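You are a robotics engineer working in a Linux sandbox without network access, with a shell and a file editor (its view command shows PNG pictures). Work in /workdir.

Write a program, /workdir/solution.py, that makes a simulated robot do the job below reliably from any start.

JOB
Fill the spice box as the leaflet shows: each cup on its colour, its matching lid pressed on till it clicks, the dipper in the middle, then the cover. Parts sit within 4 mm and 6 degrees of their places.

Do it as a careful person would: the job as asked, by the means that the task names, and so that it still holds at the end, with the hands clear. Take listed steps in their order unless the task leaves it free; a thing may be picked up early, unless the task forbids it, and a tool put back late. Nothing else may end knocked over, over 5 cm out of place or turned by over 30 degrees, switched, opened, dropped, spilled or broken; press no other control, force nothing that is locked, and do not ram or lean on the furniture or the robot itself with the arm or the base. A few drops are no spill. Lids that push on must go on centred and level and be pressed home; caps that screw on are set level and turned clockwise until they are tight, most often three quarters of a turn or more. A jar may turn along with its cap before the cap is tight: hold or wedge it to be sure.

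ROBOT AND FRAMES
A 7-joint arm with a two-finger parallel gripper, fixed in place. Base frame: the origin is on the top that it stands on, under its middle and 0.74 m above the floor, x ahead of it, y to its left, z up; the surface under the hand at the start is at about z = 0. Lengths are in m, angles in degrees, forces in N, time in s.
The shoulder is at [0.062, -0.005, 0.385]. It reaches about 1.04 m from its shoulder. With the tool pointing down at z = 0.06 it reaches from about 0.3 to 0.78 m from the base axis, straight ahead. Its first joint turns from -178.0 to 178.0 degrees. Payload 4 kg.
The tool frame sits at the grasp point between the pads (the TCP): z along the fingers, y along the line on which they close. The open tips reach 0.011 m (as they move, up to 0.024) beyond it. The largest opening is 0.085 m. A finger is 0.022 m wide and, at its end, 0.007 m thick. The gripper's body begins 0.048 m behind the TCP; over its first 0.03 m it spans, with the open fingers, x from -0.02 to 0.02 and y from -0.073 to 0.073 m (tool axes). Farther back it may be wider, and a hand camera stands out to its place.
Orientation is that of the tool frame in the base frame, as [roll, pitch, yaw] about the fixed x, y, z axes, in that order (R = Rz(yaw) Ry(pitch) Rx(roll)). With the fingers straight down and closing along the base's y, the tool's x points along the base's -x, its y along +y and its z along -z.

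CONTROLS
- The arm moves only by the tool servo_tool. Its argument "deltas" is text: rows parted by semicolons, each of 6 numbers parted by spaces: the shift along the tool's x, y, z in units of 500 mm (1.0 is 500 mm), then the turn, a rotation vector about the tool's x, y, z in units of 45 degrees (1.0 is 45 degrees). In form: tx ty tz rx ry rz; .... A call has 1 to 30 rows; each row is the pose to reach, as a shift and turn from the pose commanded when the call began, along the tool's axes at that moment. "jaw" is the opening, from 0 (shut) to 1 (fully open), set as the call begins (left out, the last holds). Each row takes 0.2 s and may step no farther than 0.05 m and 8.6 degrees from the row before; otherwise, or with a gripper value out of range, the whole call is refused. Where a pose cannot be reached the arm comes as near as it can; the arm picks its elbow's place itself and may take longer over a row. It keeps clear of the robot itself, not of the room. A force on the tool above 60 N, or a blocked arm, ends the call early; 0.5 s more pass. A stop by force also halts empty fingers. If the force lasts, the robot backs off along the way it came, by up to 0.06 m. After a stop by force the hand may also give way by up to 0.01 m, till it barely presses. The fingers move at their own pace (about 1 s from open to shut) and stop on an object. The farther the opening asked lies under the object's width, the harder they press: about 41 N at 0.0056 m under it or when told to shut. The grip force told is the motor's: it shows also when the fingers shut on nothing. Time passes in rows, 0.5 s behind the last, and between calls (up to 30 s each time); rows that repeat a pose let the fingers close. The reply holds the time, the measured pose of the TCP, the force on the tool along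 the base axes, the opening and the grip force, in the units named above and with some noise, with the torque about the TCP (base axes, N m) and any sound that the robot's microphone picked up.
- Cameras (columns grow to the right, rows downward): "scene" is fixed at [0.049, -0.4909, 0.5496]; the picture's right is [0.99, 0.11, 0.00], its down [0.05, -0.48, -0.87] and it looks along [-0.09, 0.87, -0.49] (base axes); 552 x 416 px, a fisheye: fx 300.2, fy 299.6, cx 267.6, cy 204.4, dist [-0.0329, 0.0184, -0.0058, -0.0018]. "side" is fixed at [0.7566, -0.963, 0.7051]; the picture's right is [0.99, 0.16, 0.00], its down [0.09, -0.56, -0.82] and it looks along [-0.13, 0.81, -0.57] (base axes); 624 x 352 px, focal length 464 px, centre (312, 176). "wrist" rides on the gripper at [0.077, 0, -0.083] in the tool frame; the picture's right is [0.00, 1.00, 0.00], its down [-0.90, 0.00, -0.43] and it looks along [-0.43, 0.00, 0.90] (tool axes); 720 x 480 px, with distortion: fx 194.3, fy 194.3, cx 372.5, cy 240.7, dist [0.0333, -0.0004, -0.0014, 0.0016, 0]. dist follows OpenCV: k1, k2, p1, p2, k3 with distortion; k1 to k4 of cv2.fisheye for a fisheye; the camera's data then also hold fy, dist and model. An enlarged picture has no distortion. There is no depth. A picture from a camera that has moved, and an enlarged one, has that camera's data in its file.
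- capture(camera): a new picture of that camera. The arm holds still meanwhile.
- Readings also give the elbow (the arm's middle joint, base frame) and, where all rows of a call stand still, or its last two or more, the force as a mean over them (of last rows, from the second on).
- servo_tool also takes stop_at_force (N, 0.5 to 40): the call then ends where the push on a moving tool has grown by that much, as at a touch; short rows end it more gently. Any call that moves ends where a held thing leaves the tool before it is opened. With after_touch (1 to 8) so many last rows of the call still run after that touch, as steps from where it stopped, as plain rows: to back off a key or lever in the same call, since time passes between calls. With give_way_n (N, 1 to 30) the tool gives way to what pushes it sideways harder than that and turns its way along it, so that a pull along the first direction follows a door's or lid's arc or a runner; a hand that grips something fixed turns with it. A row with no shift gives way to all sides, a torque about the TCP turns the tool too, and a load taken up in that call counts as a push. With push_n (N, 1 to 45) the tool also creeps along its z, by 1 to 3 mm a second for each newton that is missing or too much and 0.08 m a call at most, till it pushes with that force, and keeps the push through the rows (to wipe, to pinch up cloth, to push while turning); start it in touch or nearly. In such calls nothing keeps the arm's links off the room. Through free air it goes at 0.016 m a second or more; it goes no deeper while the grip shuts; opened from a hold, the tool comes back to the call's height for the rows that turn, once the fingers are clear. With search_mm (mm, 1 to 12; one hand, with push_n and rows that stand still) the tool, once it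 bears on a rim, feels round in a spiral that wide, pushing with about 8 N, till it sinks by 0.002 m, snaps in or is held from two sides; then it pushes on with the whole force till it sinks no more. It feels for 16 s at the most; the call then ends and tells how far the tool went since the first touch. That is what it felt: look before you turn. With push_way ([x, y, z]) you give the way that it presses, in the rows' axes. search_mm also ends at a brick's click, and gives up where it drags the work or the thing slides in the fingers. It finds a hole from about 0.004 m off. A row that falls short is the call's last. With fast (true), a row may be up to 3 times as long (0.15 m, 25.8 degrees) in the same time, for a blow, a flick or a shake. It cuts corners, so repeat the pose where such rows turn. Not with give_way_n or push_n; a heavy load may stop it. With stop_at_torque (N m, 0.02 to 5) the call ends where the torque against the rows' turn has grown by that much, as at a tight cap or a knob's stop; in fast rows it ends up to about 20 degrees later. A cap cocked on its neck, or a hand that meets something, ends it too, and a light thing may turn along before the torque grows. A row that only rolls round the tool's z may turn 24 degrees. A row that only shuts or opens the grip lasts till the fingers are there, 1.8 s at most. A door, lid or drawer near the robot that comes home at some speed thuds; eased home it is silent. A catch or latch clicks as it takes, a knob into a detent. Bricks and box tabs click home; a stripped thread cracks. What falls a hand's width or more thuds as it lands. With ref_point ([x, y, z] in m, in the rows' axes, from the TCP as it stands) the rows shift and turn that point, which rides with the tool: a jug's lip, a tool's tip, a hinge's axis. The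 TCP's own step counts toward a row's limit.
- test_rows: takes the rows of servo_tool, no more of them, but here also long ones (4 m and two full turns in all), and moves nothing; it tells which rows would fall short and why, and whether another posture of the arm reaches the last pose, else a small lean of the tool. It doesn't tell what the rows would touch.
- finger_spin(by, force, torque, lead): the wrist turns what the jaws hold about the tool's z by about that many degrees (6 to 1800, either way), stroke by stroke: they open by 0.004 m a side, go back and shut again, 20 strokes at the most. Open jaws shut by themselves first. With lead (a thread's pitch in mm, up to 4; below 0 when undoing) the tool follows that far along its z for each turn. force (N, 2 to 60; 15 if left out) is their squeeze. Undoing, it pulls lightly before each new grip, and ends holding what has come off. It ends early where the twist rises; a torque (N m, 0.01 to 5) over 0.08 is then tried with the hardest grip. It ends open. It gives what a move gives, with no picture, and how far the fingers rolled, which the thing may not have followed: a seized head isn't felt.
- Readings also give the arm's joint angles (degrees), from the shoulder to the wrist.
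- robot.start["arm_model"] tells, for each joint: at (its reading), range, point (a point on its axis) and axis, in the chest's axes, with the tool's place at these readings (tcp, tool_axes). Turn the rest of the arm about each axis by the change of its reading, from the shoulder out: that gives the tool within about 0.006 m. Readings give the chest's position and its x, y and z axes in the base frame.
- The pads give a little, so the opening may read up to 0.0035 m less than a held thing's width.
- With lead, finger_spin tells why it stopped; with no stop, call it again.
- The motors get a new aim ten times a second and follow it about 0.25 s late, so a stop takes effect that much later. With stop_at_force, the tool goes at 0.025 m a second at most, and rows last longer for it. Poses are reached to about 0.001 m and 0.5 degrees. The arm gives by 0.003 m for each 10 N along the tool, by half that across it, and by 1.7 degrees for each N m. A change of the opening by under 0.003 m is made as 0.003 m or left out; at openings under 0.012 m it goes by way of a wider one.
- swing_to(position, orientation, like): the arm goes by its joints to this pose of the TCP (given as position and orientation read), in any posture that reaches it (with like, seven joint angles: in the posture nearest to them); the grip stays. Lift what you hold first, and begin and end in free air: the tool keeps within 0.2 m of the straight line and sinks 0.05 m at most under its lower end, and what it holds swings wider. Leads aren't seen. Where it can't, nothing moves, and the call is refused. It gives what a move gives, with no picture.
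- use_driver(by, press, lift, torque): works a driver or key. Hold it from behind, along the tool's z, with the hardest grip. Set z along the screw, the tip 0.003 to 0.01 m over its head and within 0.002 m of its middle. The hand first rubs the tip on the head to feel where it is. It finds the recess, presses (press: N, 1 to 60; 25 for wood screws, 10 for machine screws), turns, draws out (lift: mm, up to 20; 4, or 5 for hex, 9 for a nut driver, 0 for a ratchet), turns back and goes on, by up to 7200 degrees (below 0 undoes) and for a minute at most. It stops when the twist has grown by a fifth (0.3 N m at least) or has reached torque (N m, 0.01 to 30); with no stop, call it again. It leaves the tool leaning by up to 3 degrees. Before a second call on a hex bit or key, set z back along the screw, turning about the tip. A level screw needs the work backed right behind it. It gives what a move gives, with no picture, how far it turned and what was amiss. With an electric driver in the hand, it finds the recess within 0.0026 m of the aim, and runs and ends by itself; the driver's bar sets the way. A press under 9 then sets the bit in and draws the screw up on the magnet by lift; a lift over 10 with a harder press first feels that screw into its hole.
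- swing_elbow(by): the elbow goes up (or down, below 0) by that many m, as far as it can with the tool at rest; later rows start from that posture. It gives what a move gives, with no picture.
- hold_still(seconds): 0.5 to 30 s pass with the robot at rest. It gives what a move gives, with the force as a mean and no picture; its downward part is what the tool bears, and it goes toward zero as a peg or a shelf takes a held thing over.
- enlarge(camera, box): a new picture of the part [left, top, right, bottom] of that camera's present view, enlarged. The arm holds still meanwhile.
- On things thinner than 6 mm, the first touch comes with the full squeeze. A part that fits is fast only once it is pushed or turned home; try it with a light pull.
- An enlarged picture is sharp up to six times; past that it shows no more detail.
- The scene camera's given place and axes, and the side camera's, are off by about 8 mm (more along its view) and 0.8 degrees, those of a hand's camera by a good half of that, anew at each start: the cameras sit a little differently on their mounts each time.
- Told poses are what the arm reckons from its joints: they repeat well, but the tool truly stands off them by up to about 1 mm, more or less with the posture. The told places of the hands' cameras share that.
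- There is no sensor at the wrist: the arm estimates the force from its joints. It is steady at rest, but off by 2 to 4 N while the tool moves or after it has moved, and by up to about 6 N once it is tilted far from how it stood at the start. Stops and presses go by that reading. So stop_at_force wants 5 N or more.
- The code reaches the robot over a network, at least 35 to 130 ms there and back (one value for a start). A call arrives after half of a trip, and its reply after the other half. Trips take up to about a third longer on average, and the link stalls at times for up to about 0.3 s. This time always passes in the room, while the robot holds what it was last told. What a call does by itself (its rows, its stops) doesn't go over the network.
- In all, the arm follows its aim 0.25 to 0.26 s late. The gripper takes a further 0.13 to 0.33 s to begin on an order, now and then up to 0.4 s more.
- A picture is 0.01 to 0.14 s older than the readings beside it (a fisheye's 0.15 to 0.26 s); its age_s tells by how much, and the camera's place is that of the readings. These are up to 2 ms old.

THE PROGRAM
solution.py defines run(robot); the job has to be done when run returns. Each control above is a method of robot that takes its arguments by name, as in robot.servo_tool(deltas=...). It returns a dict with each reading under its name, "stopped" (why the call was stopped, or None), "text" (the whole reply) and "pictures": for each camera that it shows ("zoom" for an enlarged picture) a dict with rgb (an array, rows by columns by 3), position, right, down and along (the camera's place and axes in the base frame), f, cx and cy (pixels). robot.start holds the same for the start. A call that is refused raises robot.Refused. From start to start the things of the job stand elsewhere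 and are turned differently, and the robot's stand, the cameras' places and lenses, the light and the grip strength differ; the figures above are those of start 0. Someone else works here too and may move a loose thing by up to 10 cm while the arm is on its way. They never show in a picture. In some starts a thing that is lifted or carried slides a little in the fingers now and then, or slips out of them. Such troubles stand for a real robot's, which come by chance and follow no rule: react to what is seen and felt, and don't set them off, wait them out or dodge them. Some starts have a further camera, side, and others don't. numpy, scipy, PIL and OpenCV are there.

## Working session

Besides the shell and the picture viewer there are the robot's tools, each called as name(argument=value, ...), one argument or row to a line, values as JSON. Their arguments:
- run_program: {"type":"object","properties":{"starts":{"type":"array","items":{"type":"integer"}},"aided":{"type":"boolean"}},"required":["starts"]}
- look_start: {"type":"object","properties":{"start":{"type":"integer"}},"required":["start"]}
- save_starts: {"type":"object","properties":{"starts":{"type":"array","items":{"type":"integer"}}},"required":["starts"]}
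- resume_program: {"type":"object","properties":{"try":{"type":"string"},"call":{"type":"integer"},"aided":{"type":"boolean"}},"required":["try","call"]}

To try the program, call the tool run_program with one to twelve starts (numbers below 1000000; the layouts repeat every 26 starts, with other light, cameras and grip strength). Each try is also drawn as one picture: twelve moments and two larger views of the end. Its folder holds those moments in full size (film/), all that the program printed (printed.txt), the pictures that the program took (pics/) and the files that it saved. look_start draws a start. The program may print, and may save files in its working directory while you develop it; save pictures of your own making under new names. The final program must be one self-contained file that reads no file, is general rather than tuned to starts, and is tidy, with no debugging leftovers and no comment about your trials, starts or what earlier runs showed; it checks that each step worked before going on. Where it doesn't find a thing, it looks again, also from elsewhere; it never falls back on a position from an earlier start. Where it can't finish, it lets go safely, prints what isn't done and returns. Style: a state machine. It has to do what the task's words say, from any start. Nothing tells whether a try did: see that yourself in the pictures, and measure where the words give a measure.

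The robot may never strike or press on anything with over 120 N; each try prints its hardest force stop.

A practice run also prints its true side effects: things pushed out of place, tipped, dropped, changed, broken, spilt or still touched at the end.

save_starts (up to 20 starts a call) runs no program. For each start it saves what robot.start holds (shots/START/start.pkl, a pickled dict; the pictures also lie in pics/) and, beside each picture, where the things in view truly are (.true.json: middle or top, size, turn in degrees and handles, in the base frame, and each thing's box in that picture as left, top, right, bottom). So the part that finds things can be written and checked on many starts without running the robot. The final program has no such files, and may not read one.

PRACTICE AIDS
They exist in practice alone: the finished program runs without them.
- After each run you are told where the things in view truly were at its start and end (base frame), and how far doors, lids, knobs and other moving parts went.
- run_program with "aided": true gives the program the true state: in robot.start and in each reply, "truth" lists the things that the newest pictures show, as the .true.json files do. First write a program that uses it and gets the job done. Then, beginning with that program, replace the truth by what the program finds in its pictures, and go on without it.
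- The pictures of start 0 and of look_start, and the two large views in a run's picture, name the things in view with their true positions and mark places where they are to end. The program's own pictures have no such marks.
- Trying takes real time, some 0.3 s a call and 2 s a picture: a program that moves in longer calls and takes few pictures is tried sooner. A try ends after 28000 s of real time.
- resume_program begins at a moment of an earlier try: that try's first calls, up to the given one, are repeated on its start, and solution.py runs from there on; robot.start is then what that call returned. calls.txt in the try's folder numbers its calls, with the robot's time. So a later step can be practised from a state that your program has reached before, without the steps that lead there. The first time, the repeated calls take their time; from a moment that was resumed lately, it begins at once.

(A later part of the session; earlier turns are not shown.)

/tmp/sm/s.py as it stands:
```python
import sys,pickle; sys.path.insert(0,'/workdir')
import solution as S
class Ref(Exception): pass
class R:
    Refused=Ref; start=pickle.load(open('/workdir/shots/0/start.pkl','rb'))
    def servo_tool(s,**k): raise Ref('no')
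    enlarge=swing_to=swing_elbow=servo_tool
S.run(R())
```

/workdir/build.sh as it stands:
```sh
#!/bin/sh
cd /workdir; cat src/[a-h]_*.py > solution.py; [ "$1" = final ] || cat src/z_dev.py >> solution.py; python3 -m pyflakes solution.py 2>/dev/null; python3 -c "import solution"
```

```bash
cd /workdir; cat src/h_job.py
```

```text
# ---------------------------------------------------------------------------------------------
# The job
# ---------------------------------------------------------------------------------------------

WHOLE_VIEW = (0, 0, 720, 480)
RINGS = ((0.36, 15, (80, 27, -27, -80)), (0.43, 35, (55, 18, -18, -55)), (0.38, 25, (70, 35, 0, -35, -70)))
TILES = (((-0.11, -0.1), (-0.13, 0.09), (-0.39, 0.09), (-0.38, -0.08)), ((-0.25, 0.0), (0.05, 0.1), (0.06, -0.14)),
         ((-0.25, -0.2), (-0.55, 0.0), (0.33, 0.1), (0.33, -0.12)))
TABLE = patch([0.35, 0.0], 0.85, 0.008, BOARD_TOP)
TABLE = TABLE[(norm(TABLE) > 0.2) & (norm(TABLE) < 1.0) & (TABLE[:, 0] > -0.15)]
SEARCH_STEP = 0.18                # between the spots at which a lost thing is sought
ASLANT = 0.5 * heading(ALL_ROUND) - UP      # seen along these ways, a thing stands out from what is under it
TOUCH = 8.0                       # N
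PRESSES = ((18.0, 0.001), (30.0, 0.0015), (40.0, 0.002), (40.0, 0.003))     # N, and m a row
SQUEEZE = 0.007                   # the jaws are told to shut this far under a thing's width
ENTRY = 0.016                     # above its place, a thing is lowered slowly from here on
MAX_TRIES = 12                    # for each thing; a stopover counts as one


class Job:
    """The state machine. Each state does one step, checks it and gives the next state."""

    def __init__(self, robot):
        self.robot, self.arm, self.room = robot, Arm(robot), Room()
        self.eye = Eye(self.arm)
        self.thing = self.room.box          # what the present step is about
        self.grasp = self.goal = None
        self.holding = self.stopover = False
        self.in_doubt = False               # whether the box and what is in it are due to be inspected
        self.overviews, self.rings = [], []
        self.views = []                     # close pictures of the thing
        self.searches = []                  # the points that were looked at, each with the pose it was seen from
        self.shunned = []                   # poses in which a grip failed

    def run(self):
        state = self.survey
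        while state is not None:
            try:
                state = state()
            except (Trouble, self.robot.Refused) as trouble:
                print(f'{self.thing.name}: {trouble}')
                self.thing.tries += 1
                state = self.recover if self.thing.tries < MAX_TRIES else self.give_up
        undone = [thing.name for thing in self.room.parts if not thing.placed]
        print(f'Not done: {", ".join(undone)}.' if undone else 'The spice box is filled and covered.')

    # Moving

    def move(self, goal, *onward, opening=None):
        """Go to the goal by a clear way, and straight on through further poses."""
        points = hand_points(max(self.arm.opening, opening or 0.0))
        if self.holding:
            points = np.vstack([points, carry(inverse(self.grasp.tool), self.thing.shape.skin)])
        held = self.thing if self.holding else None
        self.arm.go(*route(self.room, self.arm.aim, self.arm.twist, goal, points, held), *onward, opening=opening)

    def straighten(self):
        """Bring the arm back to its plain posture if the wrist has flipped over or the elbow has sunk aside."""
        joints = self.arm.joints
        if abs(joints[4]) > 110:            # flipping back moves the hand least where it is in line with the forearm
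            side = 0.0 if self.room.board.pose is None else bearing(self.room.on_board(-0.25, 0.0) - SHOULDER)
            twist = np.copysign(90.0, joints[4])
            self.move(hand_pose(0.5 * heading(side) + [SHOULDER[0], 0.0, 0.5], side, 55) @ spin(-twist))
            self.arm.repose([side, 10, 0, 100, 0, 10, twist])
        elif abs(joints[2]) > 40:
            self.arm.raise_elbow()

    def held_pose(self):
        return self.arm.pose @ inverse(self.grasp.tool)

    def shortfall(self):
        return self.held_pose()[2, 3] - self.goal[2, 3]

    def lift(self):
        """Take the held thing straight up till it passes over the others."""
        lowest = carry(self.held_pose(), self.thing.shape.skin)[:, 2].min()
        self.arm.go(raised(self.arm.aim, max(self.room.carrying_height(self.thing) - lowest, 0.0)), step=0.02)

    def hover(self):
        """The tool's pose with the held thing over its goal, as high as it is carried."""
        return raised(self.goal, max(self.room.carrying_height(self.thing) - self.goal[2, 3], 0.02)) @ self.grasp.tool

    def let_go(self):
        self.arm.jaws(self.grasp.width + LOOSE)
        self.holding, self.arm.aim = False, self.arm.pose
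        self.arm.go(backed(self.arm.aim), step=0.02)

    def lower_and_let_go(self):
        self.arm.feel(raised(self.arm.aim, -self.arm.aim[2, 3]), TOUCH, step=0.004)
        self.thing.pose = self.held_pose()
        self.let_go()

    # Looking

    def view(self, point, radius, distance, seen_from=(), along=None):
        """Go where the point can be seen from this far, and take a picture."""
        self.straighten()
        self.move(viewpoint(self.room, self.eye, self.arm.aim, point, distance, seen_from, along), opening=FULL_OPENING)
        return self.eye.look(point, radius)

    def new_view(self, point, radius, distance, along=None):
        """Like view, from another side than the last times."""
        earlier = [tool for at, tool in self.searches if norm(at - point) < 0.05]
        shot = self.view(point, radius, distance, earlier[-3:], along)
        self.searches.append((point, shot.tool))
        return shot

    def side_view(self, seen_from=()):
        """A close picture of the part: facing the handle of a standing dipper, or an end of a lying cup."""
        thing, along = self.thing, None
        if thing.shape is DIPPER and tilt(thing.pose) < 45:
            along = np.outer([0.3], thing.pose[:3, 0]) - UP
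        elif thing.shape is CUP and abs(tilt(thing.pose) - 90) < 25 and not self.views:
            along = np.outer([0.7, -0.7], axis(thing.pose)) - UP
        return self.view(thing.middle, thing.shape.radius + 0.015, 0.2, seen_from, along)

    def look_at_thing(self):
        return self.eye.look(self.thing.middle, self.thing.shape.radius + 0.015)

    def scan(self, name, finder):
        """Take overviews, ring by ring round the robot, till the finder is sure of its thing."""
        while True:
            pose, share = finder([shot.without([]) for shot in self.overviews])
            if share > SURE:
                return pose
            if not self.rings:
                raise Trouble(f'the {name} is not to be seen')
            reach, lean, bearings = self.rings.pop(0)
            for side in np.copysign(1.0, self.arm.aim[1, 3]) * np.array(bearings):
                self.move(hand_pose(reach * heading(side) + [SHOULDER[0], 0.0, 0.35], side, lean), opening=FULL_OPENING)
                self.overviews.append(self.eye.enlarge(WHOLE_VIEW))

    def study_box(self, shots, distance):
        """Add three pictures of the box from unlike sides, and calibrate the camera on all of them."""
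        box = self.room.box
        shots += [self.new_view(box.middle, 0.135, distance) for _ in range(3)]
        box.pose = calibrate(self.eye, box.pose, shots)

    def measure_box(self, shot):
        """See where the box is, if that is about where it was."""
        room = self.room
        shot = shot.without(room.known(but=room.box))
        pose, share = polish(BOX, seeds_round(BOX, room.box.pose, 0.006, 0.001, around(3, 1)), [shot], SLIDES_AND_SPINS)
        if share > SURE:
            room.move_box(pose)
        return share > SURE

    def measure_cup(self, cup, shot):
        pose, share = polish(CUP, seeds_round(CUP, cup.pose, 0.004, 0.001), [shot], SLIDES)
        found = share > SURE and has_its_colour(cup, pose, shot)
        if found:
            cup.pose = pose
        return found

    def measure_held(self):
        """See how the thing sits in the fingers. False if it isn't there."""
        self.thing.pose = self.held_pose()
        shot = self.look_at_thing()
        pose, share = find_held(self.thing.shape, self.grasp, shot)
        if share > SURE:
            self.thing.pose, self.grasp = pose, Grasp(inverse(pose) @ shot.tool, self.grasp.width, self.grasp.cost)
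        return share > SURE

    def measure_thing(self, shots):
        thing = self.thing
        pose = recognise(thing, shots, self.room.levels_at(thing.middle, thing.shape))
        if pose is None:
            thing.lose()
            raise Trouble('it is not where it was')
        thing.pose = pose

    # The states

    def survey(self):
        """Find the box, calibrate the camera on it, and find what stands round it."""
        room, shots = self.room, []
        self.overviews, self.rings = [], list(RINGS)
        room.box.pose = self.scan('box', lambda views: find_box(TABLE, views))
        self.study_box(shots, 0.42)
        beside = TABLE[norm(TABLE - origin(room.box.pose)) > 0.2]
        room.cover.pose = self.scan('cover', lambda views: find_cover(beside, views))
        room.board.pose = self.scan('board', lambda views: find_board(room.box, room.cover, views))
        room.leaflet.pose = self.scan('leaflet', lambda views: find_leaflet(room.board.pose, views))
        self.study_box(shots, 0.24)
        room.box.pose = turned_by_colours(room, room.box.pose, [shot.without([]) for shot in shots[3:]])
        self.overviews = []
        return self.list_parts

    def list_parts(self):
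        """Find the loose cups, lids and the dipper, looking farther afield for what is missing."""
        room, shots = self.room, []
        places = carry(room.board.pose, grid(around(0.66, 0.004), around(0.3, 0.004), [0.0]))
        for tiles in TILES:
            wanted = [thing for thing in room.parts if thing.pose is None]
            if wanted:
                shots += [self.new_view(room.on_board(*tile), 0.19, 0.38) for tile in tiles]
                take_stock(room, wanted, places, shots)
        return self.choose_part

    def choose_part(self):
        """Go on with a missing part, else the first one not in its place; one that keeps failing waits its turn."""
        room = self.room
        undone = [thing for thing in room.parts if not thing.placed]
        if not undone:
            return self.finish
        due = [thing for thing in undone if thing.pose is None or thing.shape is undone[0].shape]
        self.thing, self.views = min(due, key=lambda thing: (thing.tries // 3, thing.pose is not None)), []
        if self.thing.tries >= MAX_TRIES:
            return self.give_up
        if self.thing.pose is None:
            return self.seek
        if self.in_doubt and not any(thing.pose is None or room.is_over_box(thing) for thing in undone):
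            return self.inspect
        return self.approach

    def inspect(self):
        """Measure the box, and see that all that was put in it is still in its place."""
        room = self.room
        shot = self.new_view(room.box.middle, 0.125, 0.22)
        if not self.measure_box(shot):
            return self.seek_box
        for part in [lid if lid.placed else cup for cup, lid in zip(room.cups, room.lids)] + [room.dipper]:
            if part.placed:
                pose = recognise(part, [shot], room.levels_at(part.middle, part.shape))
                part.pose = part.pose if pose is None else pose
                part.placed = pose is not None and room.in_place(part)
        self.in_doubt = False
        return self.choose_part

    def approach(self):
        """Choose a grasp, stand off from it and make sure of the part's pose and colour."""
        room, thing = self.room, self.thing
        if room.in_place(thing):
            self.views = [self.side_view()]
            return self.check
        self.grasp = plan_grasp(room, thing, self.arm.aim, self.shunned)
        stand_offs = [backed(thing.pose @ self.grasp.tool)] if self.grasp else []
        there = any(norm(origin(way)) < 0.03 and norm(turn_of(way)) < 20
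                    for way in (inverse(self.arm.aim) @ pose for pose in stand_offs))
        plain = self.grasp and thing.shape.round and room.stands_flat(thing) and not thing.tries
        to_take = (1 if plain else 2) - len(self.views)
        if to_take < 0 and not self.grasp:
            raise Trouble('there is no way to grip it')
        if to_take < 0 or (to_take == 0 and there):
            return self.grip
        if to_take == 2 or not self.grasp or (there and self.views):
            self.views.append(self.side_view(stand_offs + [shot.tool for shot in self.views[-1:]]))
        else:
            self.straighten()
            self.move(stand_offs[0], opening=self.grasp.width + WIDE)
            self.views.append(self.look_at_thing())
        self.measure_thing(self.views[-2:])
        return self.approach

    def grip(self):
        """Go down round the part, ready to stop at a touch, and shut the jaws on it."""
        tool = self.thing.pose @ self.grasp.tool
        self.shunned.append(tool)
        self.move(backed(tool), backed(tool, 0.052), backed(tool, 0.035), opening=self.grasp.width + WIDE)
        if self.arm.feel(tool, TOUCH, step=0.004) and norm(origin(self.arm.pose) - origin(tool)) > 0.002:
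            raise Trouble('the fingers touched something')
        self.arm.jaws(self.grasp.width - SQUEEZE)
        if not self.arm.grips(self.grasp.width):
            raise Trouble('the jaws did not shut on it as they should')
        self.holding, self.shunned, self.thing.clicked = True, [], False
        return self.carry_over

    def carry_over(self):
        """Take the part to over its place, or to a stopover if this grasp won't do there."""
        if self.thing is self.room.cover and self.in_doubt:
            return self.put_aside
        self.lift()
        self.goal, self.stopover = plan_landing(self.room, self.thing, self.grasp, self.arm.aim)
        hover = self.hover()
        aside = shifted(hover, -0.03 * heading(yaw_and_lean(hover)[0]))     # from here the cup shows beside its lid
        self.move(aside if self.thing.shape is LID and np.isfinite(strain(aside)) else hover)
        return self.align

    def align(self):
        """Measure the place and then the part in the fingers, and bring the one over the other."""
        room, thing = self.room, self.thing
        thing.pose = self.held_pose()
        if not self.stopover and thing is not room.cover:
            target = room.cups[thing.colour] if thing.shape is LID else room.box
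            shot = self.eye.look(target.middle, target.shape.radius + 0.01)
            if not (self.measure_box(shot) if target is room.box else self.measure_cup(target, shot.without([thing]))):
                return self.seek_box
        if not self.measure_held():
            raise Trouble('it is not to be seen in the fingers')
        self.goal, stopover = plan_landing(room, thing, self.grasp, self.arm.aim)
        if stopover != self.stopover:
            return self.carry_over
        hover, entry = self.hover(), raised(self.goal, ENTRY) @ self.grasp.tool
        self.move(hover, *np.linspace(hover, entry, 5) if thing is not room.cover else [])
        return self.set_down

    def set_down(self):
        """Lower the part till it bears, and tell from the height whether it went in."""
        tool = self.goal @ self.grasp.tool
        self.arm.heard = ''
        self.in_doubt |= self.thing.shape in (DIPPER, COVER) and not self.stopover
        touched = self.thing is self.room.cover and self.arm.feel(raised(tool, ENTRY), TOUCH, step=0.004)
        if not (touched or self.arm.feel(raised(tool, -0.012), TOUCH) or self.stopover):
            raise Trouble('it met nothing to stand on')
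        to_press = self.thing.shape is LID and not self.stopover
        allowed = 0.0055 if to_press else 0.0035
        if self.shortfall() > allowed:      # it may have slid down in the fingers
            self.measure_held()
        if allowed < self.shortfall() < ENTRY - 0.001:
            self.arm.feel_round(10.0, 0.003)
        if self.shortfall() > allowed:
            raise Trouble(f'it bears {1000 * self.shortfall():.0f} mm too high')
        return self.press if to_press else self.release

    def press(self):
        """Press the lid straight down, harder each time, till it clicks."""
        for force, step in PRESSES:
            start = self.arm.aim
            if not self.arm.feel(raised(start, -0.012 - force * GIVE), force, step):
                self.arm.follow([start])
            if 'snap' in self.arm.heard or 'click' in self.arm.heard:
                self.thing.clicked = True
                return self.release
        raise Trouble('it does not click')

    def release(self):
        self.thing.pose = self.goal
        self.let_go()
        if self.stopover:
            self.thing.tries += 1
            return self.choose_part
        self.views = [self.side_view() if self.thing is self.room.dipper else self.look_at_thing()]
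        return self.check

    def check(self):
        """See that the part is in its place. If it seems not to be, the box may have shifted under it."""
        room, thing = self.room, self.thing
        self.measure_thing(self.views)
        if not room.in_place(thing) and thing is not room.cover:
            if not self.measure_box(self.new_view(room.box.middle, 0.125, 0.22)):
                return self.seek_box
        if not room.in_place(thing):
            raise Trouble('it does not sit as it should')
        thing.placed = True
        return self.choose_part

    def recover(self):
        """After any trouble: get clear, and go on from what the hand turns out to hold."""
        if self.thing is self.room.box:
            return self.survey
        if self.holding and self.thing.clicked:
            return self.release
        if self.holding and self.arm.grips(self.grasp.width):
            self.lift()
            self.straighten()
            return self.carry_over if self.measure_held() else self.put_aside
        if self.holding:
            self.holding, self.in_doubt, self.thing.pose = False, True, self.held_pose()
            self.thing.lose()
        if self.grasp and self.room.clearance(self.arm.pose, hand_points(self.arm.opening)) < 0.02:
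            self.let_go()
        return self.choose_part

    def put_aside(self):
        """Set the part down at a free spot, however it sits in the fingers, to begin anew with it."""
        self.lift()
        self.goal, _ = plan_landing(self.room, self.thing, self.grasp, self.arm.aim, aside=True)
        self.move(self.hover())
        self.lower_and_let_go()
        return self.choose_part

    def seek(self):
        """Look for the part round where it went missing, and then ever farther from there."""
        room, thing = self.room, self.thing
        known, radius = room.known() + [room.board], thing.shape.radius
        last = room.on_board(*TILES[1][0]) if thing.lost_at is None else thing.lost_at
        spots = np.vstack([[*last[:2], 0.03], patch(last, 0.6, SEARCH_STEP, 0.03)])
        spots = spots[(room.fixed_gap(spots) > 0.0) & (norm(spots) < 1.0) & (spots[:, 0] > -0.15)]
        for middle in spots[np.argsort(norm(spots - last))][:9 + 4 * thing.tries]:
            with suppress(Trouble):
                wide = self.new_view(middle, 0.14 + radius, 0.35, ASLANT).besides(known)
                for lead in rummage(room, thing, middle, wide)[:3]:
                    close = self.view(thing.shape.middle(lead), 0.03 + radius, 0.2 + radius, [wide.tool], ASLANT)
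                    thing.pose = confirm(room, thing, lead, [wide, close.besides(known)])
                    if thing.pose is not None:
                        return self.choose_part
        thing.tries += 1
        raise Trouble('it is not to be seen')

    def seek_box(self):
        """Find the box anew, with all that is in it."""
        room = self.room
        room.box.tries += 1
        if room.box.tries > MAX_TRIES:
            return self.give_up
        if self.holding:
            self.move(max((raised(self.arm.aim, by) for by in (0.0, 0.04, 0.08, 0.12)),
                          key=lambda tool: tool[2, 3] * np.isfinite(strain(tool))))
            self.thing.pose = self.held_pose()
            shot = self.eye.look(room.box.middle, 0.23).without([self.thing])
        else:
            shot = self.new_view(room.box.middle, 0.23, 0.35)
        pose, share = find_filled_box(room, shot)
        before, self.in_doubt = room.box.middle, True
        if share > SURE:
            room.move_box(turned_by_colours(room, pose, [shot]))
        if self.holding:
            return self.carry_over if norm(room.box.middle - before) > 0.004 else self.put_aside
        if share < SURE:
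            raise Trouble('the box is not to be seen')
        return self.choose_part

    def finish(self):
        """Take the hand well clear."""
        with suppress(self.robot.Refused):
            self.arm.follow([raised(self.arm.aim, 0.08)], opening=FULL_OPENING)

    def give_up(self):
        """Set down what the hand holds, at a free spot if it gets there, and take the hand clear."""
        for way_out in (self.release if self.thing.clicked else self.put_aside, self.lower_and_let_go):
            if self.holding:
                with suppress(Trouble, self.robot.Refused):
                    way_out()
        return self.finish


def run(robot):
    Job(robot).run()
```

```bash
cd /workdir; mv drops.txt drops_off.txt; ./build.sh final; awk 'length>120' solution.py | wc -l; wc -l solution.py; cd /tmp/sm && timeout 100 python3 s.py | tail -2
```

```text
0
1907 solution.py
box: no
Not done: yellow cup, red cup, white cup, green cup, black cup, yellow lid, red lid, white lid, green lid, black lid, dipper, cover.
```

run_program(
  starts=[1001,1002,1003,1004,1005,1006,1007,1008,1009,1010,1011,1012],
)

```text
start 1001: the program ran to its end; ended at 473 s after 223 calls; force stops 0; side effects: none; picture: runs/020_start1001/film.png
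truly, at the start (base frame, m): spice box middle [0.378, -0.049, 0.024], turned -135.0 degrees; chilli cup middle [0.713, 0.049, 0.021], turned 120.0 degrees; turmeric cup middle [0.499, 0.071, 0.033], turned 45.0 degrees; pepper cup middle [0.564, 0.006, 0.033], turned 45.0 degrees; cardamom cup middle [0.817, 0.235, 0.021], turned -14.0 degrees; salt cup middle [0.625, 0.068, 0.033], turned 45.0 degrees; brass dipper middle [0.754, 0.285, 0.03], turned 63.0 degrees; spice box cover middle [0.198, -0.229, 0.062], turned 45.0 degrees; red knobbed lid middle [0.495, 0.198, 0.025], turned 45.0 degrees; yellow knobbed lid middle [0.668, 0.214, 0.025], turned -94.0 degrees; black knobbed lid middle [0.522, 0.316, 0.02], turned -22.0 degrees; green knobbed lid middle [0.56, 0.133, 0.025], turned 45.0 degrees; white knobbed lid middle [0.453, 0.131, 0.025], turned -41.0 degrees
truly, at the end (base frame, m): spice box middle [0.379, -0.049, 0.024], turned -135.0 degrees; chilli cup middle [0.422, -0.093, 0.045], turned 91.0 degrees; turmeric cup middle [0.351, -0.103, 0.045], turned 15.0 degrees; pepper cup middle [0.316, -0.039, 0.045], turned 20.0 degrees; cardamom cup middle [0.369, 0.012, 0.045], turned -99.0 degrees; salt cup middle [0.434, -0.022, 0.045], turned 45.0 degrees; brass dipper middle [0.379, -0.048, 0.054], turned -137.0 degrees; spice box cover middle [0.379, -0.049, 0.074], turned 104.0 degrees; red knobbed lid middle [0.422, -0.093, 0.072], turned 15.0 degrees; yellow knobbed lid middle [0.351, -0.103, 0.072], turned -139.0 degrees; black knobbed lid middle [0.316, -0.039, 0.072], turned -73.0 degrees; green knobbed lid middle [0.369, 0.012, 0.072], turned 30.0 degrees; white knobbed lid middle [0.434, -0.022, 0.072], turned -57.0 degrees; pale work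 board middle [0.41, -0.017, 0.006], turned -135.0 degrees; spice box leaflet middle [0.603, -0.208, 0.133], turned -135.0 degrees
truly, parts that move: light switch rocker turns from -7 (shut) to 7 (open) degrees: 7 at the start, 7 to 7 on the way, 7 at the end; door lever turns from 0 (shut) to 40 (open) degrees: -0 at the start, -0 to -0 on the way, -0 at the end
The spice box is filled and covered.

start 1002: the program ran to its end; ended at 488 s after 225 calls; force stops 0; side effects: none; picture: runs/020_start1002/film.png
truly, at the start (base frame, m): spice box middle [0.286, 0.196, 0.024], turned -91.0 degrees; chilli cup middle [0.49, 0.603, 0.021], turned -85.0 degrees; turmeric cup middle [0.289, 0.366, 0.033], turned 89.0 degrees; pepper cup middle [0.381, 0.364, 0.033], turned 89.0 degrees; cardamom cup middle [0.458, 0.515, 0.021], turned -25.0 degrees; salt cup middle [0.383, 0.451, 0.033], turned 89.0 degrees; brass dipper middle [0.327, 0.685, 0.03], turned 106.0 degrees; spice box cover middle [0.281, -0.059, 0.062], turned 89.0 degrees; red knobbed lid middle [0.199, 0.455, 0.025], turned 89.0 degrees; yellow knobbed lid middle [0.209, 0.666, 0.025], turned -45.0 degrees; black knobbed lid middle [0.12, 0.469, 0.013], turned -7.0 degrees; green knobbed lid middle [0.275, 0.445, 0.025], turned -92.0 degrees; white knobbed lid middle [0.143, 0.361, 0.023], turned 35.0 degrees; pale work board middle [0.287, 0.241, 0.006], turned -91.0 degrees; spice box leaflet middle [0.572, 0.199, 0.133], turned -93.0 degrees
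truly, at the end (base frame, m): spice box middle [0.286, 0.196, 0.024], turned -91.0 degrees; chilli cup middle [0.348, 0.195, 0.045], turned -101.0 degrees; turmeric cup middle [0.304, 0.138, 0.045], turned 57.0 degrees; pepper cup middle [0.236, 0.161, 0.045], turned 63.0 degrees; cardamom cup middle [0.237, 0.234, 0.045], turned -26.0 degrees; salt cup middle [0.307, 0.256, 0.045], turned 103.0 degrees; brass dipper middle [0.285, 0.197, 0.054], turned -92.0 degrees; spice box cover middle [0.286, 0.196, 0.074], turned 146.0 degrees; red knobbed lid middle [0.348, 0.195, 0.072], turned 43.0 degrees; yellow knobbed lid middle [0.304, 0.138, 0.072], turned -91.0 degrees; black knobbed lid middle [0.236, 0.161, 0.072], turned -69.0 degrees; green knobbed lid middle [0.237, 0.234, 0.072], turned -108.0 degrees; white knobbed lid middle [0.307, 0.256, 0.072], turned -20.0 degrees; pale work board middle [0.287, 0.241, 0.006], turned -91.0 degrees; spice box leaflet middle [0.572, 0.199, 0.133], turned -93.0 degrees
The spice box is filled and covered.

start 1003: the program ran to its end; ended at 587 s after 268 calls; force stops 0; side effects: none; picture: runs/020_start1003/film.png
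truly, at the start (base frame, m): spice box middle [0.283, 0.199, 0.024], turned -92.0 degrees; chilli cup middle [0.482, 0.621, 0.021], turned 64.0 degrees; turmeric cup middle [0.294, 0.352, 0.033], turned -175.0 degrees; pepper cup middle [0.363, 0.349, 0.033], turned -81.0 degrees; cardamom cup middle [0.343, 0.654, 0.033], turned 180.0 degrees; salt cup middle [0.39, 0.447, 0.033], turned 52.0 degrees; brass dipper middle [0.252, 0.731, 0.008], turned 21.0 degrees; spice box cover middle [0.276, -0.055, 0.062], turned 88.0 degrees; red knobbed lid middle [0.198, 0.459, 0.025], turned 88.0 degrees; yellow knobbed lid middle [0.292, 0.543, 0.025], turned 88.0 degrees; black knobbed lid middle [0.12, 0.54, 0.013], turned -37.0 degrees; green knobbed lid middle [0.29, 0.456, 0.025], turned 88.0 degrees; white knobbed lid middle [0.196, 0.372, 0.025], turned 88.0 degrees
truly, at the end (base frame, m): spice box middle [0.283, 0.2, 0.024], turned -92.0 degrees; chilli cup middle [0.345, 0.198, 0.045], turned 31.0 degrees; turmeric cup middle [0.3, 0.141, 0.045], turned 168.0 degrees; pepper cup middle [0.232, 0.166, 0.045], turned -98.0 degrees; cardamom cup middle [0.234, 0.238, 0.045], turned 162.0 degrees; salt cup middle [0.304, 0.258, 0.045], turned 64.0 degrees; brass dipper middle [0.283, 0.199, 0.054], turned -92.0 degrees; spice box cover middle [0.283, 0.199, 0.074], turned 147.0 degrees; red knobbed lid middle [0.345, 0.198, 0.072], turned 56.0 degrees; yellow knobbed lid middle [0.3, 0.141, 0.072], turned 57.0 degrees; black knobbed lid middle [0.232, 0.166, 0.072], turned -84.0 degrees; green knobbed lid middle [0.234, 0.238, 0.072], turned 87.0 degrees; white knobbed lid middle [0.304, 0.258, 0.072], turned 57.0 degrees; pale work board middle [0.284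, 0.244, 0.006], turned -92.0 degrees; spice box leaflet middle [0.569, 0.239, 0.133], turned -92.0 degrees
truly, parts that move: light switch rocker turns from -7 (shut) to 7 (open) degrees: 7 at the start, 7 to 7 on the way, 7 at the end; door lever turns from 0 (shut) to 40 (open) degrees: -0 at the start, -0 to -0 on the way, -0 at the end
dipper: the arm was stopped on its way (stopped in row 7: the held thing left the tool; the commanded pose is now the measured one)
dipper: the arm fell short of its goal
The spice box is filled and covered.

start 1004: the program ran to its end; ended at 534 s after 252 calls; force stops 0; side effects: none; picture: runs/020_start1004/film.png
truly, at the start (base frame, m): spice box middle [0.349, -0.066, 0.024], turned 57.0 degrees; chilli cup middle [0.826, 0.148, 0.021], turned 102.0 degrees; turmeric cup middle [0.527, 0.069, 0.033], turned -51.0 degrees; pepper cup middle [0.564, 0.006, 0.033], turned 45.0 degrees; cardamom cup middle [0.802, 0.243, 0.021], turned 112.0 degrees; salt cup middle [0.625, 0.068, 0.033], turned 45.0 degrees; brass dipper middle [0.711, 0.33, 0.03], turned -11.0 degrees; spice box cover middle [0.175, -0.293, 0.062], turned 128.0 degrees; red knobbed lid middle [0.495, 0.198, 0.025], turned 45.0 degrees; yellow knobbed lid middle [0.622, 0.194, 0.025], turned 45.0 degrees; black knobbed lid middle [0.638, 0.3, 0.025], turned -141.0 degrees; green knobbed lid middle [0.56, 0.133, 0.025], turned 45.0 degrees; white knobbed lid middle [0.433, 0.136, 0.025], turned 45.0 degrees; spice box leaflet middle [0.644, -0.17, 0.133], turned -135.0 degrees; pale work board middle [0.41, -0.017, 0.006], turned -135.0 degrees; orange t-shirt middle [0.303, -0.517, 0.036], its own corners (two of the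 hem, then the upper outer ends) [[0.362, -0.57, 0.005], [0.305, -0.525, 0.005], [0.338, -0.413, 0.005], [0.288, -0.61, 0.005]], the middle of its top edge [0.26, -0.441, 0.009], 20% lying open
truly, at the end (base frame, m): spice box middle [0.35, -0.067, 0.024], turned 57.0 degrees; chilli cup middle [0.298, -0.033, 0.045], turned -60.0 degrees; turmeric cup middle [0.367, -0.008, 0.045], turned -41.0 degrees; pepper cup middle [0.412, -0.065, 0.045], turned 21.0 degrees; cardamom cup middle [0.372, -0.124, 0.045], turned 103.0 degrees; salt cup middle [0.3, -0.106, 0.045], turned -18.0 degrees; brass dipper middle [0.35, -0.066, 0.054], turned 60.0 degrees; spice box cover middle [0.35, -0.067, 0.074], turned -172.0 degrees; red knobbed lid middle [0.298, -0.033, 0.072], turned 10.0 degrees; yellow knobbed lid middle [0.367, -0.008, 0.072], turned 25.0 degrees; black knobbed lid middle [0.412, -0.065, 0.072], turned -175.0 degrees; green knobbed lid middle [0.372, -0.124, 0.072], turned 2.0 degrees; white knobbed lid middle [0.3, -0.106, 0.072], turned -5.0 degrees; pale work board middle [0.41, -0.017, 0.006], turned -135.0 degrees; spice box leaflet middle [0.644, -0.17, 0.133], turned -135.0 degrees
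red cup: the fingers touched something
red cup: it is not where it was
cover: the arm was stopped on its way (stopped in row 7: the held thing left the tool; the commanded pose is now the measured one)
The spice box is filled and covered.

start 1005: the program ran to its end; ended at 536 s after 239 calls; force stops 0; side effects: none; picture: runs/020_start1005/film.png
truly, at the start (base frame, m): spice box middle [0.366, -0.045, 0.024], turned 134.0 degrees; chilli cup middle [0.8, 0.243, 0.021], turned -133.0 degrees; turmeric cup middle [0.505, 0.048, 0.033], turned 27.0 degrees; pepper cup middle [0.564, 0.006, 0.033], turned 45.0 degrees; cardamom cup middle [0.793, 0.129, 0.021], turned 104.0 degrees; salt cup middle [0.643, 0.078, 0.033], turned 82.0 degrees; brass dipper middle [0.694, 0.24, 0.042], turned 75.0 degrees; spice box cover middle [0.198, -0.229, 0.062], turned 45.0 degrees; red knobbed lid middle [0.495, 0.198, 0.025], turned 45.0 degrees; yellow knobbed lid middle [0.622, 0.194, 0.025], turned 45.0 degrees; black knobbed lid middle [0.602, 0.34, 0.025], turned -142.0 degrees; green knobbed lid middle [0.56, 0.133, 0.025], turned 45.0 degrees; white knobbed lid middle [0.39, 0.174, 0.022], turned 105.0 degrees; spice box leaflet middle [0.598, -0.208, 0.133], turned -133.0 degrees; pale work board middle [0.41, -0.017, 0.006], turned -135.0 degrees
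truly, at the end (base frame, m): spice box middle [0.367, -0.045, 0.024], turned 134.0 degrees; chilli cup middle [0.321, -0.087, 0.045], turned -110.0 degrees; turmeric cup middle [0.312, -0.016, 0.045], turned 23.0 degrees; pepper cup middle [0.378, 0.015, 0.045], turned 45.0 degrees; cardamom cup middle [0.429, -0.037, 0.045], turned 105.0 degrees; salt cup middle [0.395, -0.1, 0.045], turned 57.0 degrees; brass dipper middle [0.367, -0.046, 0.054], turned 134.0 degrees; spice box cover middle [0.367, -0.045, 0.074], turned 102.0 degrees; red knobbed lid middle [0.321, -0.087, 0.072], turned -2.0 degrees; yellow knobbed lid middle [0.312, -0.016, 0.072], turned 29.0 degrees; black knobbed lid middle [0.378, 0.015, 0.072], turned -173.0 degrees; green knobbed lid middle [0.429, -0.037, 0.072], turned 29.0 degrees; white knobbed lid middle [0.395, -0.1, 0.072], turned 48.0 degrees; pale work board middle [0.41, -0.017, 0.006], turned -135.0 degrees; spice box leaflet middle [0.598, -0.208, 0.133], turned -133.0 degrees
truly, parts that move: light switch rocker turns from -7 (shut) to 7 (open) degrees: 7 at the start, 7 to 7 on the way, 7 at the end
black cup: the arm was stopped on its way (stopped in row 5: the held thing left the tool; the commanded pose is now the measured one)
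The spice box is filled and covered.

start 1006: the program ran to its end; ended at 572 s after 273 calls; force stops 0; side effects: none; picture: runs/020_start1006/film.png
truly, at the start (base frame, m): spice box middle [0.386, 0.015, 0.024], turned -40.0 degrees; chilli cup middle [0.777, 0.126, 0.027], turned 97.0 degrees; turmeric cup middle [0.532, 0.108, 0.033], turned 46.0 degrees; pepper cup middle [0.598, 0.044, 0.033], turned 46.0 degrees; cardamom cup middle [0.839, 0.265, 0.027], turned -60.0 degrees; salt cup middle [0.658, 0.106, 0.033], turned 46.0 degrees; brass dipper middle [0.771, 0.379, 0.015], turned 57.0 degrees; spice box cover middle [0.234, -0.196, 0.062], turned 46.0 degrees; red knobbed lid middle [0.556, 0.264, 0.025], turned -169.0 degrees; yellow knobbed lid middle [0.711, 0.239, 0.025], turned 102.0 degrees; black knobbed lid middle [0.636, 0.369, 0.025], turned -156.0 degrees; green knobbed lid middle [0.593, 0.17, 0.025], turned 46.0 degrees; white knobbed lid middle [0.466, 0.172, 0.025], turned 46.0 degrees; pale work board middle [0.444, 0.019, 0.006], turned -134.0 degrees
truly, at the end (base frame, m): spice box middle [0.386, 0.015, 0.024], turned -40.0 degrees; chilli cup middle [0.426, 0.063, 0.045], turned 72.0 degrees; turmeric cup middle [0.442, -0.008, 0.045], turned 27.0 degrees; pepper cup middle [0.381, -0.046, 0.045], turned 34.0 degrees; cardamom cup middle [0.325, 0.0, 0.045], turned -5.0 degrees; salt cup middle [0.353, 0.067, 0.045], turned 50.0 degrees; brass dipper middle [0.386, 0.015, 0.054], turned -41.0 degrees; spice box cover middle [0.386, 0.014, 0.074], turned 67.0 degrees; red knobbed lid middle [0.426, 0.063, 0.072], turned 165.0 degrees; yellow knobbed lid middle [0.442, -0.008, 0.072],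 turned 71.0 degrees; black knobbed lid middle [0.381, -0.046, 0.072], turned 163.0 degrees; green knobbed lid middle [0.325, 0.0, 0.072], turned 34.0 degrees; white knobbed lid middle [0.353, 0.067, 0.072], turned 35.0 degrees; pale work board middle [0.444, 0.019, 0.006], turned -134.0 degrees; spice box leaflet middle [0.61, -0.202, 0.133], turned -132.0 degrees
truly, parts that move: light switch rocker turns from -7 (shut) to 7 (open) degrees: 7 at the start, 7 to 7 on the way, 7 at the end
cover: the fingers touched something
cover: it is not where it was
The spice box is filled and covered.

start 1007: the program ran to its end; ended at 468 s after 222 calls; force stops 0; side effects: none; picture: runs/020_start1007/film.png
truly, at the start (base frame, m): spice box middle [0.302, 0.283, 0.024], turned -90.0 degrees; chilli cup middle [0.347, 0.64, 0.033], turned -168.0 degrees; turmeric cup middle [0.302, 0.453, 0.033], turned 90.0 degrees; pepper cup middle [0.394, 0.453, 0.033], turned 90.0 degrees; cardamom cup middle [0.436, 0.744, 0.033], turned -70.0 degrees; salt cup middle [0.394, 0.54, 0.033], turned 90.0 degrees; brass dipper middle [0.284, 0.632, 0.042], turned 31.0 degrees; spice box cover middle [0.302, 0.028, 0.062], turned 90.0 degrees; red knobbed lid middle [0.21, 0.54, 0.025], turned 90.0 degrees; yellow knobbed lid middle [0.288, 0.792, 0.013], turned -10.0 degrees; black knobbed lid middle [0.148, 0.642, 0.021], turned -66.0 degrees; green knobbed lid middle [0.302, 0.54, 0.025], turned 90.0 degrees; white knobbed lid middle [0.148, 0.34, 0.021], turned 169.0 degrees; spice box leaflet middle [0.579, 0.367, 0.133], turned -89.0 degrees; pale work board middle [0.302, 0.328, 0.006], turned -90.0 degrees; orange t-shirt middle [0.58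, -0.101, 0.036], its own corners (two of the hem, then the upper outer ends) [[0.659, -0.096, 0.005], [0.587, -0.105, 0.005], [0.531, -0.003, 0.005], [0.635, -0.178, 0.005]], the middle of its top edge [0.496, -0.078, 0.009], 20% lying open
truly, at the end (base frame, m): spice box middle [0.302, 0.283, 0.024], turned -90.0 degrees; chilli cup middle [0.363, 0.283, 0.045], turned 176.0 degrees; turmeric cup middle [0.322, 0.225, 0.045], turned 76.0 degrees; pepper cup middle [0.252, 0.248, 0.045], turned 65.0 degrees; cardamom cup middle [0.252, 0.319, 0.045], turned -126.0 degrees; salt cup middle [0.322, 0.342, 0.045], turned 106.0 degrees; brass dipper middle [0.302, 0.284, 0.054], turned -91.0 degrees; spice box cover middle [0.302, 0.284, 0.074], turned 136.0 degrees; red knobbed lid middle [0.363, 0.283, 0.072], turned 60.0 degrees; yellow knobbed lid middle [0.322, 0.225, 0.072], turned -85.0 degrees; black knobbed lid middle [0.252, 0.248, 0.072], turned -80.0 degrees; green knobbed lid middle [0.252, 0.319, 0.072], turned 90.0 degrees; white knobbed lid middle [0.322, 0.342, 0.072], turned 133.0 degrees; pale work board middle [0.302, 0.328, 0.006], turned -90.0 degrees; spice box leaflet middle [0.579, 0.367, 0.133], turned -89.0 degrees
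The spice box is filled and covered.

start 1008: the program ran to its end; ended at 543 s after 257 calls; force stops 0; side effects: none; picture: runs/020_start1008/film.png
truly, at the start (base frame, m): spice box middle [0.327, -0.035, 0.024], turned 117.0 degrees; chilli cup middle [0.819, 0.228, 0.021], turned 17.0 degrees; turmeric cup middle [0.499, 0.071, 0.033], turned 45.0 degrees; pepper cup middle [0.564, 0.006, 0.033], turned 45.0 degrees; cardamom cup middle [0.709, 0.162, 0.033], turned -59.0 degrees; salt cup middle [0.618, 0.076, 0.033], turned -71.0 degrees; brass dipper middle [0.691, 0.332, 0.03], turned 172.0 degrees; spice box cover middle [0.146, -0.295, 0.062], turned 96.0 degrees; red knobbed lid middle [0.495, 0.198, 0.025], turned 45.0 degrees; yellow knobbed lid middle [0.622, 0.194, 0.025], turned 45.0 degrees; black knobbed lid middle [0.526, 0.332, 0.019], turned 20.0 degrees; green knobbed lid middle [0.56, 0.133, 0.025], turned 45.0 degrees; white knobbed lid middle [0.417, 0.139, 0.025], turned 120.0 degrees; pale work board middle [0.41, -0.017, 0.006], turned -135.0 degrees
truly, at the end (base frame, m): spice box middle [0.328, -0.035, 0.024], turned 117.0 degrees; chilli cup middle [0.272, -0.062, 0.045], turned 97.0 degrees; turmeric cup middle [0.284, 0.008, 0.045], turned 42.0 degrees; pepper cup middle [0.356, 0.021, 0.045], turned 27.0 degrees; cardamom cup middle [0.39, -0.044, 0.045], turned -76.0 degrees; salt cup middle [0.338, -0.096, 0.045], turned -102.0 degrees; brass dipper middle [0.329, -0.035, 0.054], turned 116.0 degrees; spice box cover middle [0.326, -0.036, 0.074], turned 168.0 degrees; red knobbed lid middle [0.272, -0.062, 0.072], turned -4.0 degrees; yellow knobbed lid middle [0.284, 0.008, 0.072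], turned 23.0 degrees; black knobbed lid middle [0.356, 0.021, 0.072], turned -20.0 degrees; green knobbed lid middle [0.39, -0.044, 0.072], turned 29.0 degrees; white knobbed lid middle [0.338, -0.096, 0.072], turned 89.0 degrees; pale work board middle [0.41, -0.017, 0.006], turned -135.0 degrees; spice box leaflet middle [0.626, -0.175, 0.133], turned -138.0 degrees
truly, parts that move: light switch rocker turns from -7 (shut) to 7 (open) degrees: 7 at the start, 7 to 7 on the way, 7 at the end; door lever turns from 0 (shut) to 40 (open) degrees: -0 at the start, -0 to -0 on the way, -0 at the end
yellow lid: the arm was stopped on its way (stopped in row 5: the held thing left the tool; the commanded pose is now the measured one)
The spice box is filled and covered.

start 1009: the program ran to its end; ended at 568 s after 254 calls; force stops 0; side effects: none; picture: runs/020_start1009/film.png
truly, at the start (base frame, m): spice box middle [0.311, 0.021, 0.024], turned 55.0 degrees; chilli cup middle [0.711, 0.166, 0.033], turned -99.0 degrees; turmeric cup middle [0.505, 0.083, 0.033], turned -124.0 degrees; pepper cup middle [0.564, 0.006, 0.033], turned 45.0 degrees; cardamom cup middle [0.808, 0.187, 0.033], turned -87.0 degrees; salt cup middle [0.625, 0.068, 0.033], turned 45.0 degrees; brass dipper middle [0.767, 0.314, 0.014], turned -42.0 degrees; spice box cover middle [0.198, -0.229, 0.062], turned 45.0 degrees; red knobbed lid middle [0.528, 0.242, 0.025], turned -3.0 degrees; yellow knobbed lid middle [0.701, 0.35, 0.013], turned -55.0 degrees; black knobbed lid middle [0.388, 0.217, 0.013], turned 130.0 degrees; green knobbed lid middle [0.56, 0.133, 0.025], turned 45.0 degrees; white knobbed lid middle [0.433, 0.136, 0.025],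 turned 45.0 degrees; pale work board middle [0.41, -0.017, 0.006], turned -135.0 degrees; spice box leaflet middle [0.605, -0.212, 0.133], turned -133.0 degrees
truly, at the end (base frame, m): spice box middle [0.311, 0.021, 0.024], turned 55.0 degrees; chilli cup middle [0.261, 0.056, 0.045], turned -30.0 degrees; turmeric cup middle [0.33, 0.079, 0.045], turned -114.0 degrees; pepper cup middle [0.373, 0.021, 0.045], turned 25.0 degrees; cardamom cup middle [0.332, -0.038, 0.045], turned 15.0 degrees; salt cup middle [0.262, -0.016, 0.045], turned -6.0 degrees; brass dipper middle [0.312, 0.021, 0.054], turned 56.0 degrees; spice box cover middle [0.313, 0.021, 0.074], turned 99.0 degrees; red knobbed lid middle [0.261, 0.056, 0.072], turned -25.0 degrees; yellow knobbed lid middle [0.33, 0.079, 0.072], turned 0.0 degrees; black knobbed lid middle [0.373, 0.021, 0.072], turned 94.0 degrees; green knobbed lid middle [0.332, -0.038, 0.072], turned 24.0 degrees; white knobbed lid middle [0.262, -0.016, 0.072], turned 8.0 degrees; pale work board middle [0.41, -0.017, 0.006], turned -135.0 degrees; spice box leaflet middle [0.605, -0.212, 0.133], turned -133.0 degrees
truly, parts that move: door lever turns from 0 (shut) to 40 (open) degrees: -0 at the start, -0 to -0 on the way, -0 at the end
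The spice box is filled and covered.

start 1010: the program ran to its end; ended at 474 s after 220 calls; force stops 0; side effects: none; picture: runs/020_start1010/film.png
truly, at the start (base frame, m): spice box middle [0.396, 0.001, 0.024], turned 30.0 degrees; chilli cup middle [0.735, 0.182, 0.033], turned -24.0 degrees; turmeric cup middle [0.534, 0.107, 0.033], turned 45.0 degrees; pepper cup middle [0.622, 0.03, 0.033], turned 43.0 degrees; cardamom cup middle [0.804, 0.148, 0.027], turned 48.0 degrees; salt cup middle [0.66, 0.103, 0.033], turned 45.0 degrees; brass dipper middle [0.785, 0.321, 0.03], turned 119.0 degrees; spice box cover middle [0.233, -0.194, 0.062], turned 45.0 degrees; red knobbed lid middle [0.552, 0.289, 0.025], turned -55.0 degrees; yellow knobbed lid middle [0.672, 0.248, 0.025], turned 126.0 degrees; black knobbed lid middle [0.653, 0.377, 0.025], turned -132.0 degrees; green knobbed lid middle [0.595, 0.168, 0.025], turned 45.0 degrees; white knobbed lid middle [0.447, 0.226, 0.023], turned 144.0 degrees; spice box leaflet middle [0.633, -0.174, 0.133], turned -137.0 degrees; orange t-shirt middle [0.338, -0.482, 0.036], its own corners (two of the hem, then the upper outer ends) [[0.398, -0.534, 0.005], [0.341, -0.489, 0.005], [0.373, -0.377, 0.005], [0.323, -0.575, 0.005]], the middle of its top edge [0.295, -0.406, 0.009], 20% lying open; laundry tub middle [0.347, -0.477, 0.035], turned -135.0 degrees
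truly, at the end (base frame, m): spice box middle [0.396, 0.001, 0.024], turned 30.0 degrees; chilli cup middle [0.365, 0.055, 0.045], turned -32.0 degrees; turmeric cup middle [0.437, 0.047, 0.045], turned 29.0 degrees; pepper cup middle [0.454, -0.023, 0.045], turned 82.0 degrees; cardamom cup middle [0.39, -0.06, 0.045], turned -3.0 degrees; salt cup middle [0.335, -0.011, 0.045], turned 29.0 degrees; brass dipper middle [0.398, 0.0, 0.054], turned 30.0 degrees; spice box cover middle [0.397, 0.001, 0.074], turned 105.0 degrees; red knobbed lid middle [0.365, 0.055, 0.072], turned -69.0 degrees; yellow knobbed lid middle [0.437, 0.047, 0.072], turned 111.0 degrees; black knobbed lid middle [0.454, -0.023, 0.072], turned -163.0 degrees; green knobbed lid middle [0.39, -0.06, 0.072], turned 18.0 degrees; white knobbed lid middle [0.335, -0.011, 0.072], turned 151.0 degrees; pale work board middle [0.446, 0.018, 0.006], turned -135.0 degrees; spice box leaflet middle [0.633, -0.174, 0.133], turned -137.0 degrees
The spice box is filled and covered.

start 1011: the program ran to its end; ended at 514 s after 241 calls; force stops 0; side effects: none; picture: runs/020_start1011/film.png
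truly, at the start (base frame, m): spice box middle [0.285, 0.263, 0.024], turned -90.0 degrees; chilli cup middle [0.414, 0.611, 0.033], turned -155.0 degrees; turmeric cup middle [0.286, 0.433, 0.033], turned 90.0 degrees; pepper cup middle [0.361, 0.426, 0.033], turned 2.0 degrees; cardamom cup middle [0.39, 0.722, 0.033], turned -27.0 degrees; salt cup middle [0.387, 0.528, 0.033], turned 97.0 degrees; brass dipper middle [0.291, 0.807, 0.03], turned -140.0 degrees; spice box cover middle [0.291, -0.078, 0.062], turned 136.0 degrees; red knobbed lid middle [0.194, 0.52, 0.025], turned 90.0 degrees; yellow knobbed lid middle [0.323, 0.628, 0.025], turned -117.0 degrees; black knobbed lid middle [0.138, 0.696, 0.022], turned 8.0 degrees; green knobbed lid middle [0.286, 0.52, 0.025], turned 90.0 degrees; white knobbed lid middle [0.194, 0.433, 0.025], turned 90.0 degrees
truly, at the end (base frame, m): spice box middle [0.285, 0.263, 0.024], turned -90.0 degrees; chilli cup middle [0.347, 0.263, 0.045], turned -174.0 degrees; turmeric cup middle [0.304, 0.205, 0.045], turned 75.0 degrees; pepper cup middle [0.234, 0.227, 0.045], turned -1.0 degrees; cardamom cup middle [0.234, 0.301, 0.045], turned -72.0 degrees; salt cup middle [0.304, 0.321, 0.045], turned 111.0 degrees; brass dipper middle [0.285, 0.264, 0.054], turned -93.0 degrees; spice box cover middle [0.285, 0.264, 0.074], turned -149.0 degrees; red knobbed lid middle [0.347, 0.263, 0.072], turned 59.0 degrees; yellow knobbed lid middle [0.304, 0.205, 0.072], turned -145.0 degrees; black knobbed lid middle [0.234, 0.227, 0.072], turned -38.0 degrees; green knobbed lid middle [0.234, 0.301, 0.072], turned 74.0 degrees; white knobbed lid middle [0.304, 0.321, 0.072], turned 74.0 degrees; pale work board middle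 [0.285, 0.308, 0.006], turned -90.0 degrees; spice box leaflet middle [0.575, 0.359, 0.133], turned -90.0 degrees
truly, parts that move: light switch rocker turns from -7 (shut) to 7 (open) degrees: 7 at the start, 7 to 7 on the way, 7 at the end
The spice box is filled and covered.

start 1012: the program ran to its end; ended at 566 s after 254 calls; force stops 0; side effects: none; picture: runs/020_start1012/film.png
truly, at the start (base frame, m): spice box middle [0.319, -0.067, 0.024], turned 149.0 degrees; chilli cup middle [0.736, 0.083, 0.028], turned 134.0 degrees; turmeric cup middle [0.463, 0.036, 0.033], turned 45.0 degrees; pepper cup middle [0.528, -0.029, 0.033], turned 45.0 degrees; cardamom cup middle [0.767, 0.196, 0.027], turned 52.0 degrees; salt cup middle [0.605, 0.027, 0.033], turned -40.0 degrees; brass dipper middle [0.709, 0.27, 0.03], turned -95.0 degrees; spice box cover middle [0.163, -0.264, 0.062], turned 45.0 degrees; red knobbed lid middle [0.448, 0.161, 0.025], turned -30.0 degrees; yellow knobbed lid middle [0.581, 0.323, 0.025], turned -71.0 degrees; black knobbed lid middle [0.462, 0.283, 0.013], turned -40.0 degrees; green knobbed lid middle [0.537, 0.108, 0.025], turned 103.0 degrees; white knobbed lid middle [0.398, 0.101, 0.025], turned 45.0 degrees; spice box leaflet middle [0.575, -0.229, 0.133], turned -136.0 degrees; pale work board middle [0.375, -0.052, 0.006], turned -135.0 degrees; orange t-shirt middle [0.268, -0.553, 0.036], its own corners (two of the hem, then the upper outer ends) [[0.327, -0.605, 0.005], [0.27, -0.56, 0.005], [0.302, -0.448, 0.005], [0.252, -0.646, 0.005]], the middle of its top edge [0.224, -0.477, 0.009], 20% lying open
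truly, at the end (base frame, m): spice box middle [0.319, -0.067, 0.024], turned 149.0 degrees; chilli cup middle [0.287, -0.12, 0.045], turned -31.0 degrees; turmeric cup middle [0.258, -0.053, 0.045], turned 25.0 degrees; pepper cup middle [0.313, -0.005, 0.045], turned 38.0 degrees; cardamom cup middle [0.375, -0.042, 0.045], turned 86.0 degrees; salt cup middle [0.359, -0.114, 0.045], turned -56.0 degrees; brass dipper middle [0.319, -0.068, 0.054], turned 150.0 degrees; spice box cover middle [0.319, -0.067, 0.074], turned 105.0 degrees; red knobbed lid middle [0.287, -0.12, 0.072], turned -76.0 degrees; yellow knobbed lid middle [0.258, -0.053, 0.072], turned -132.0 degrees; black knobbed lid middle [0.313, -0.005, 0.072], turned -85.0 degrees; green knobbed lid middle [0.375, -0.042, 0.072], turned 86.0 degrees; white knobbed lid middle [0.359, -0.114, 0.072], turned 14.0 degrees; pale work board middle [0.375, -0.052, 0.006], turned -135.0 degrees; spice box leaflet middle [0.575, -0.229, 0.133], turned -136.0 degrees
truly, parts that move: light switch rocker turns from -7 (shut) to 7 (open) degrees: 7 at the start, 7 to 7 on the way, 7 at the end
dipper: the arm was stopped on its way (stopped in row 11: the held thing left the tool; the commanded pose is now the measured one)
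The spice box is filled and covered.
```

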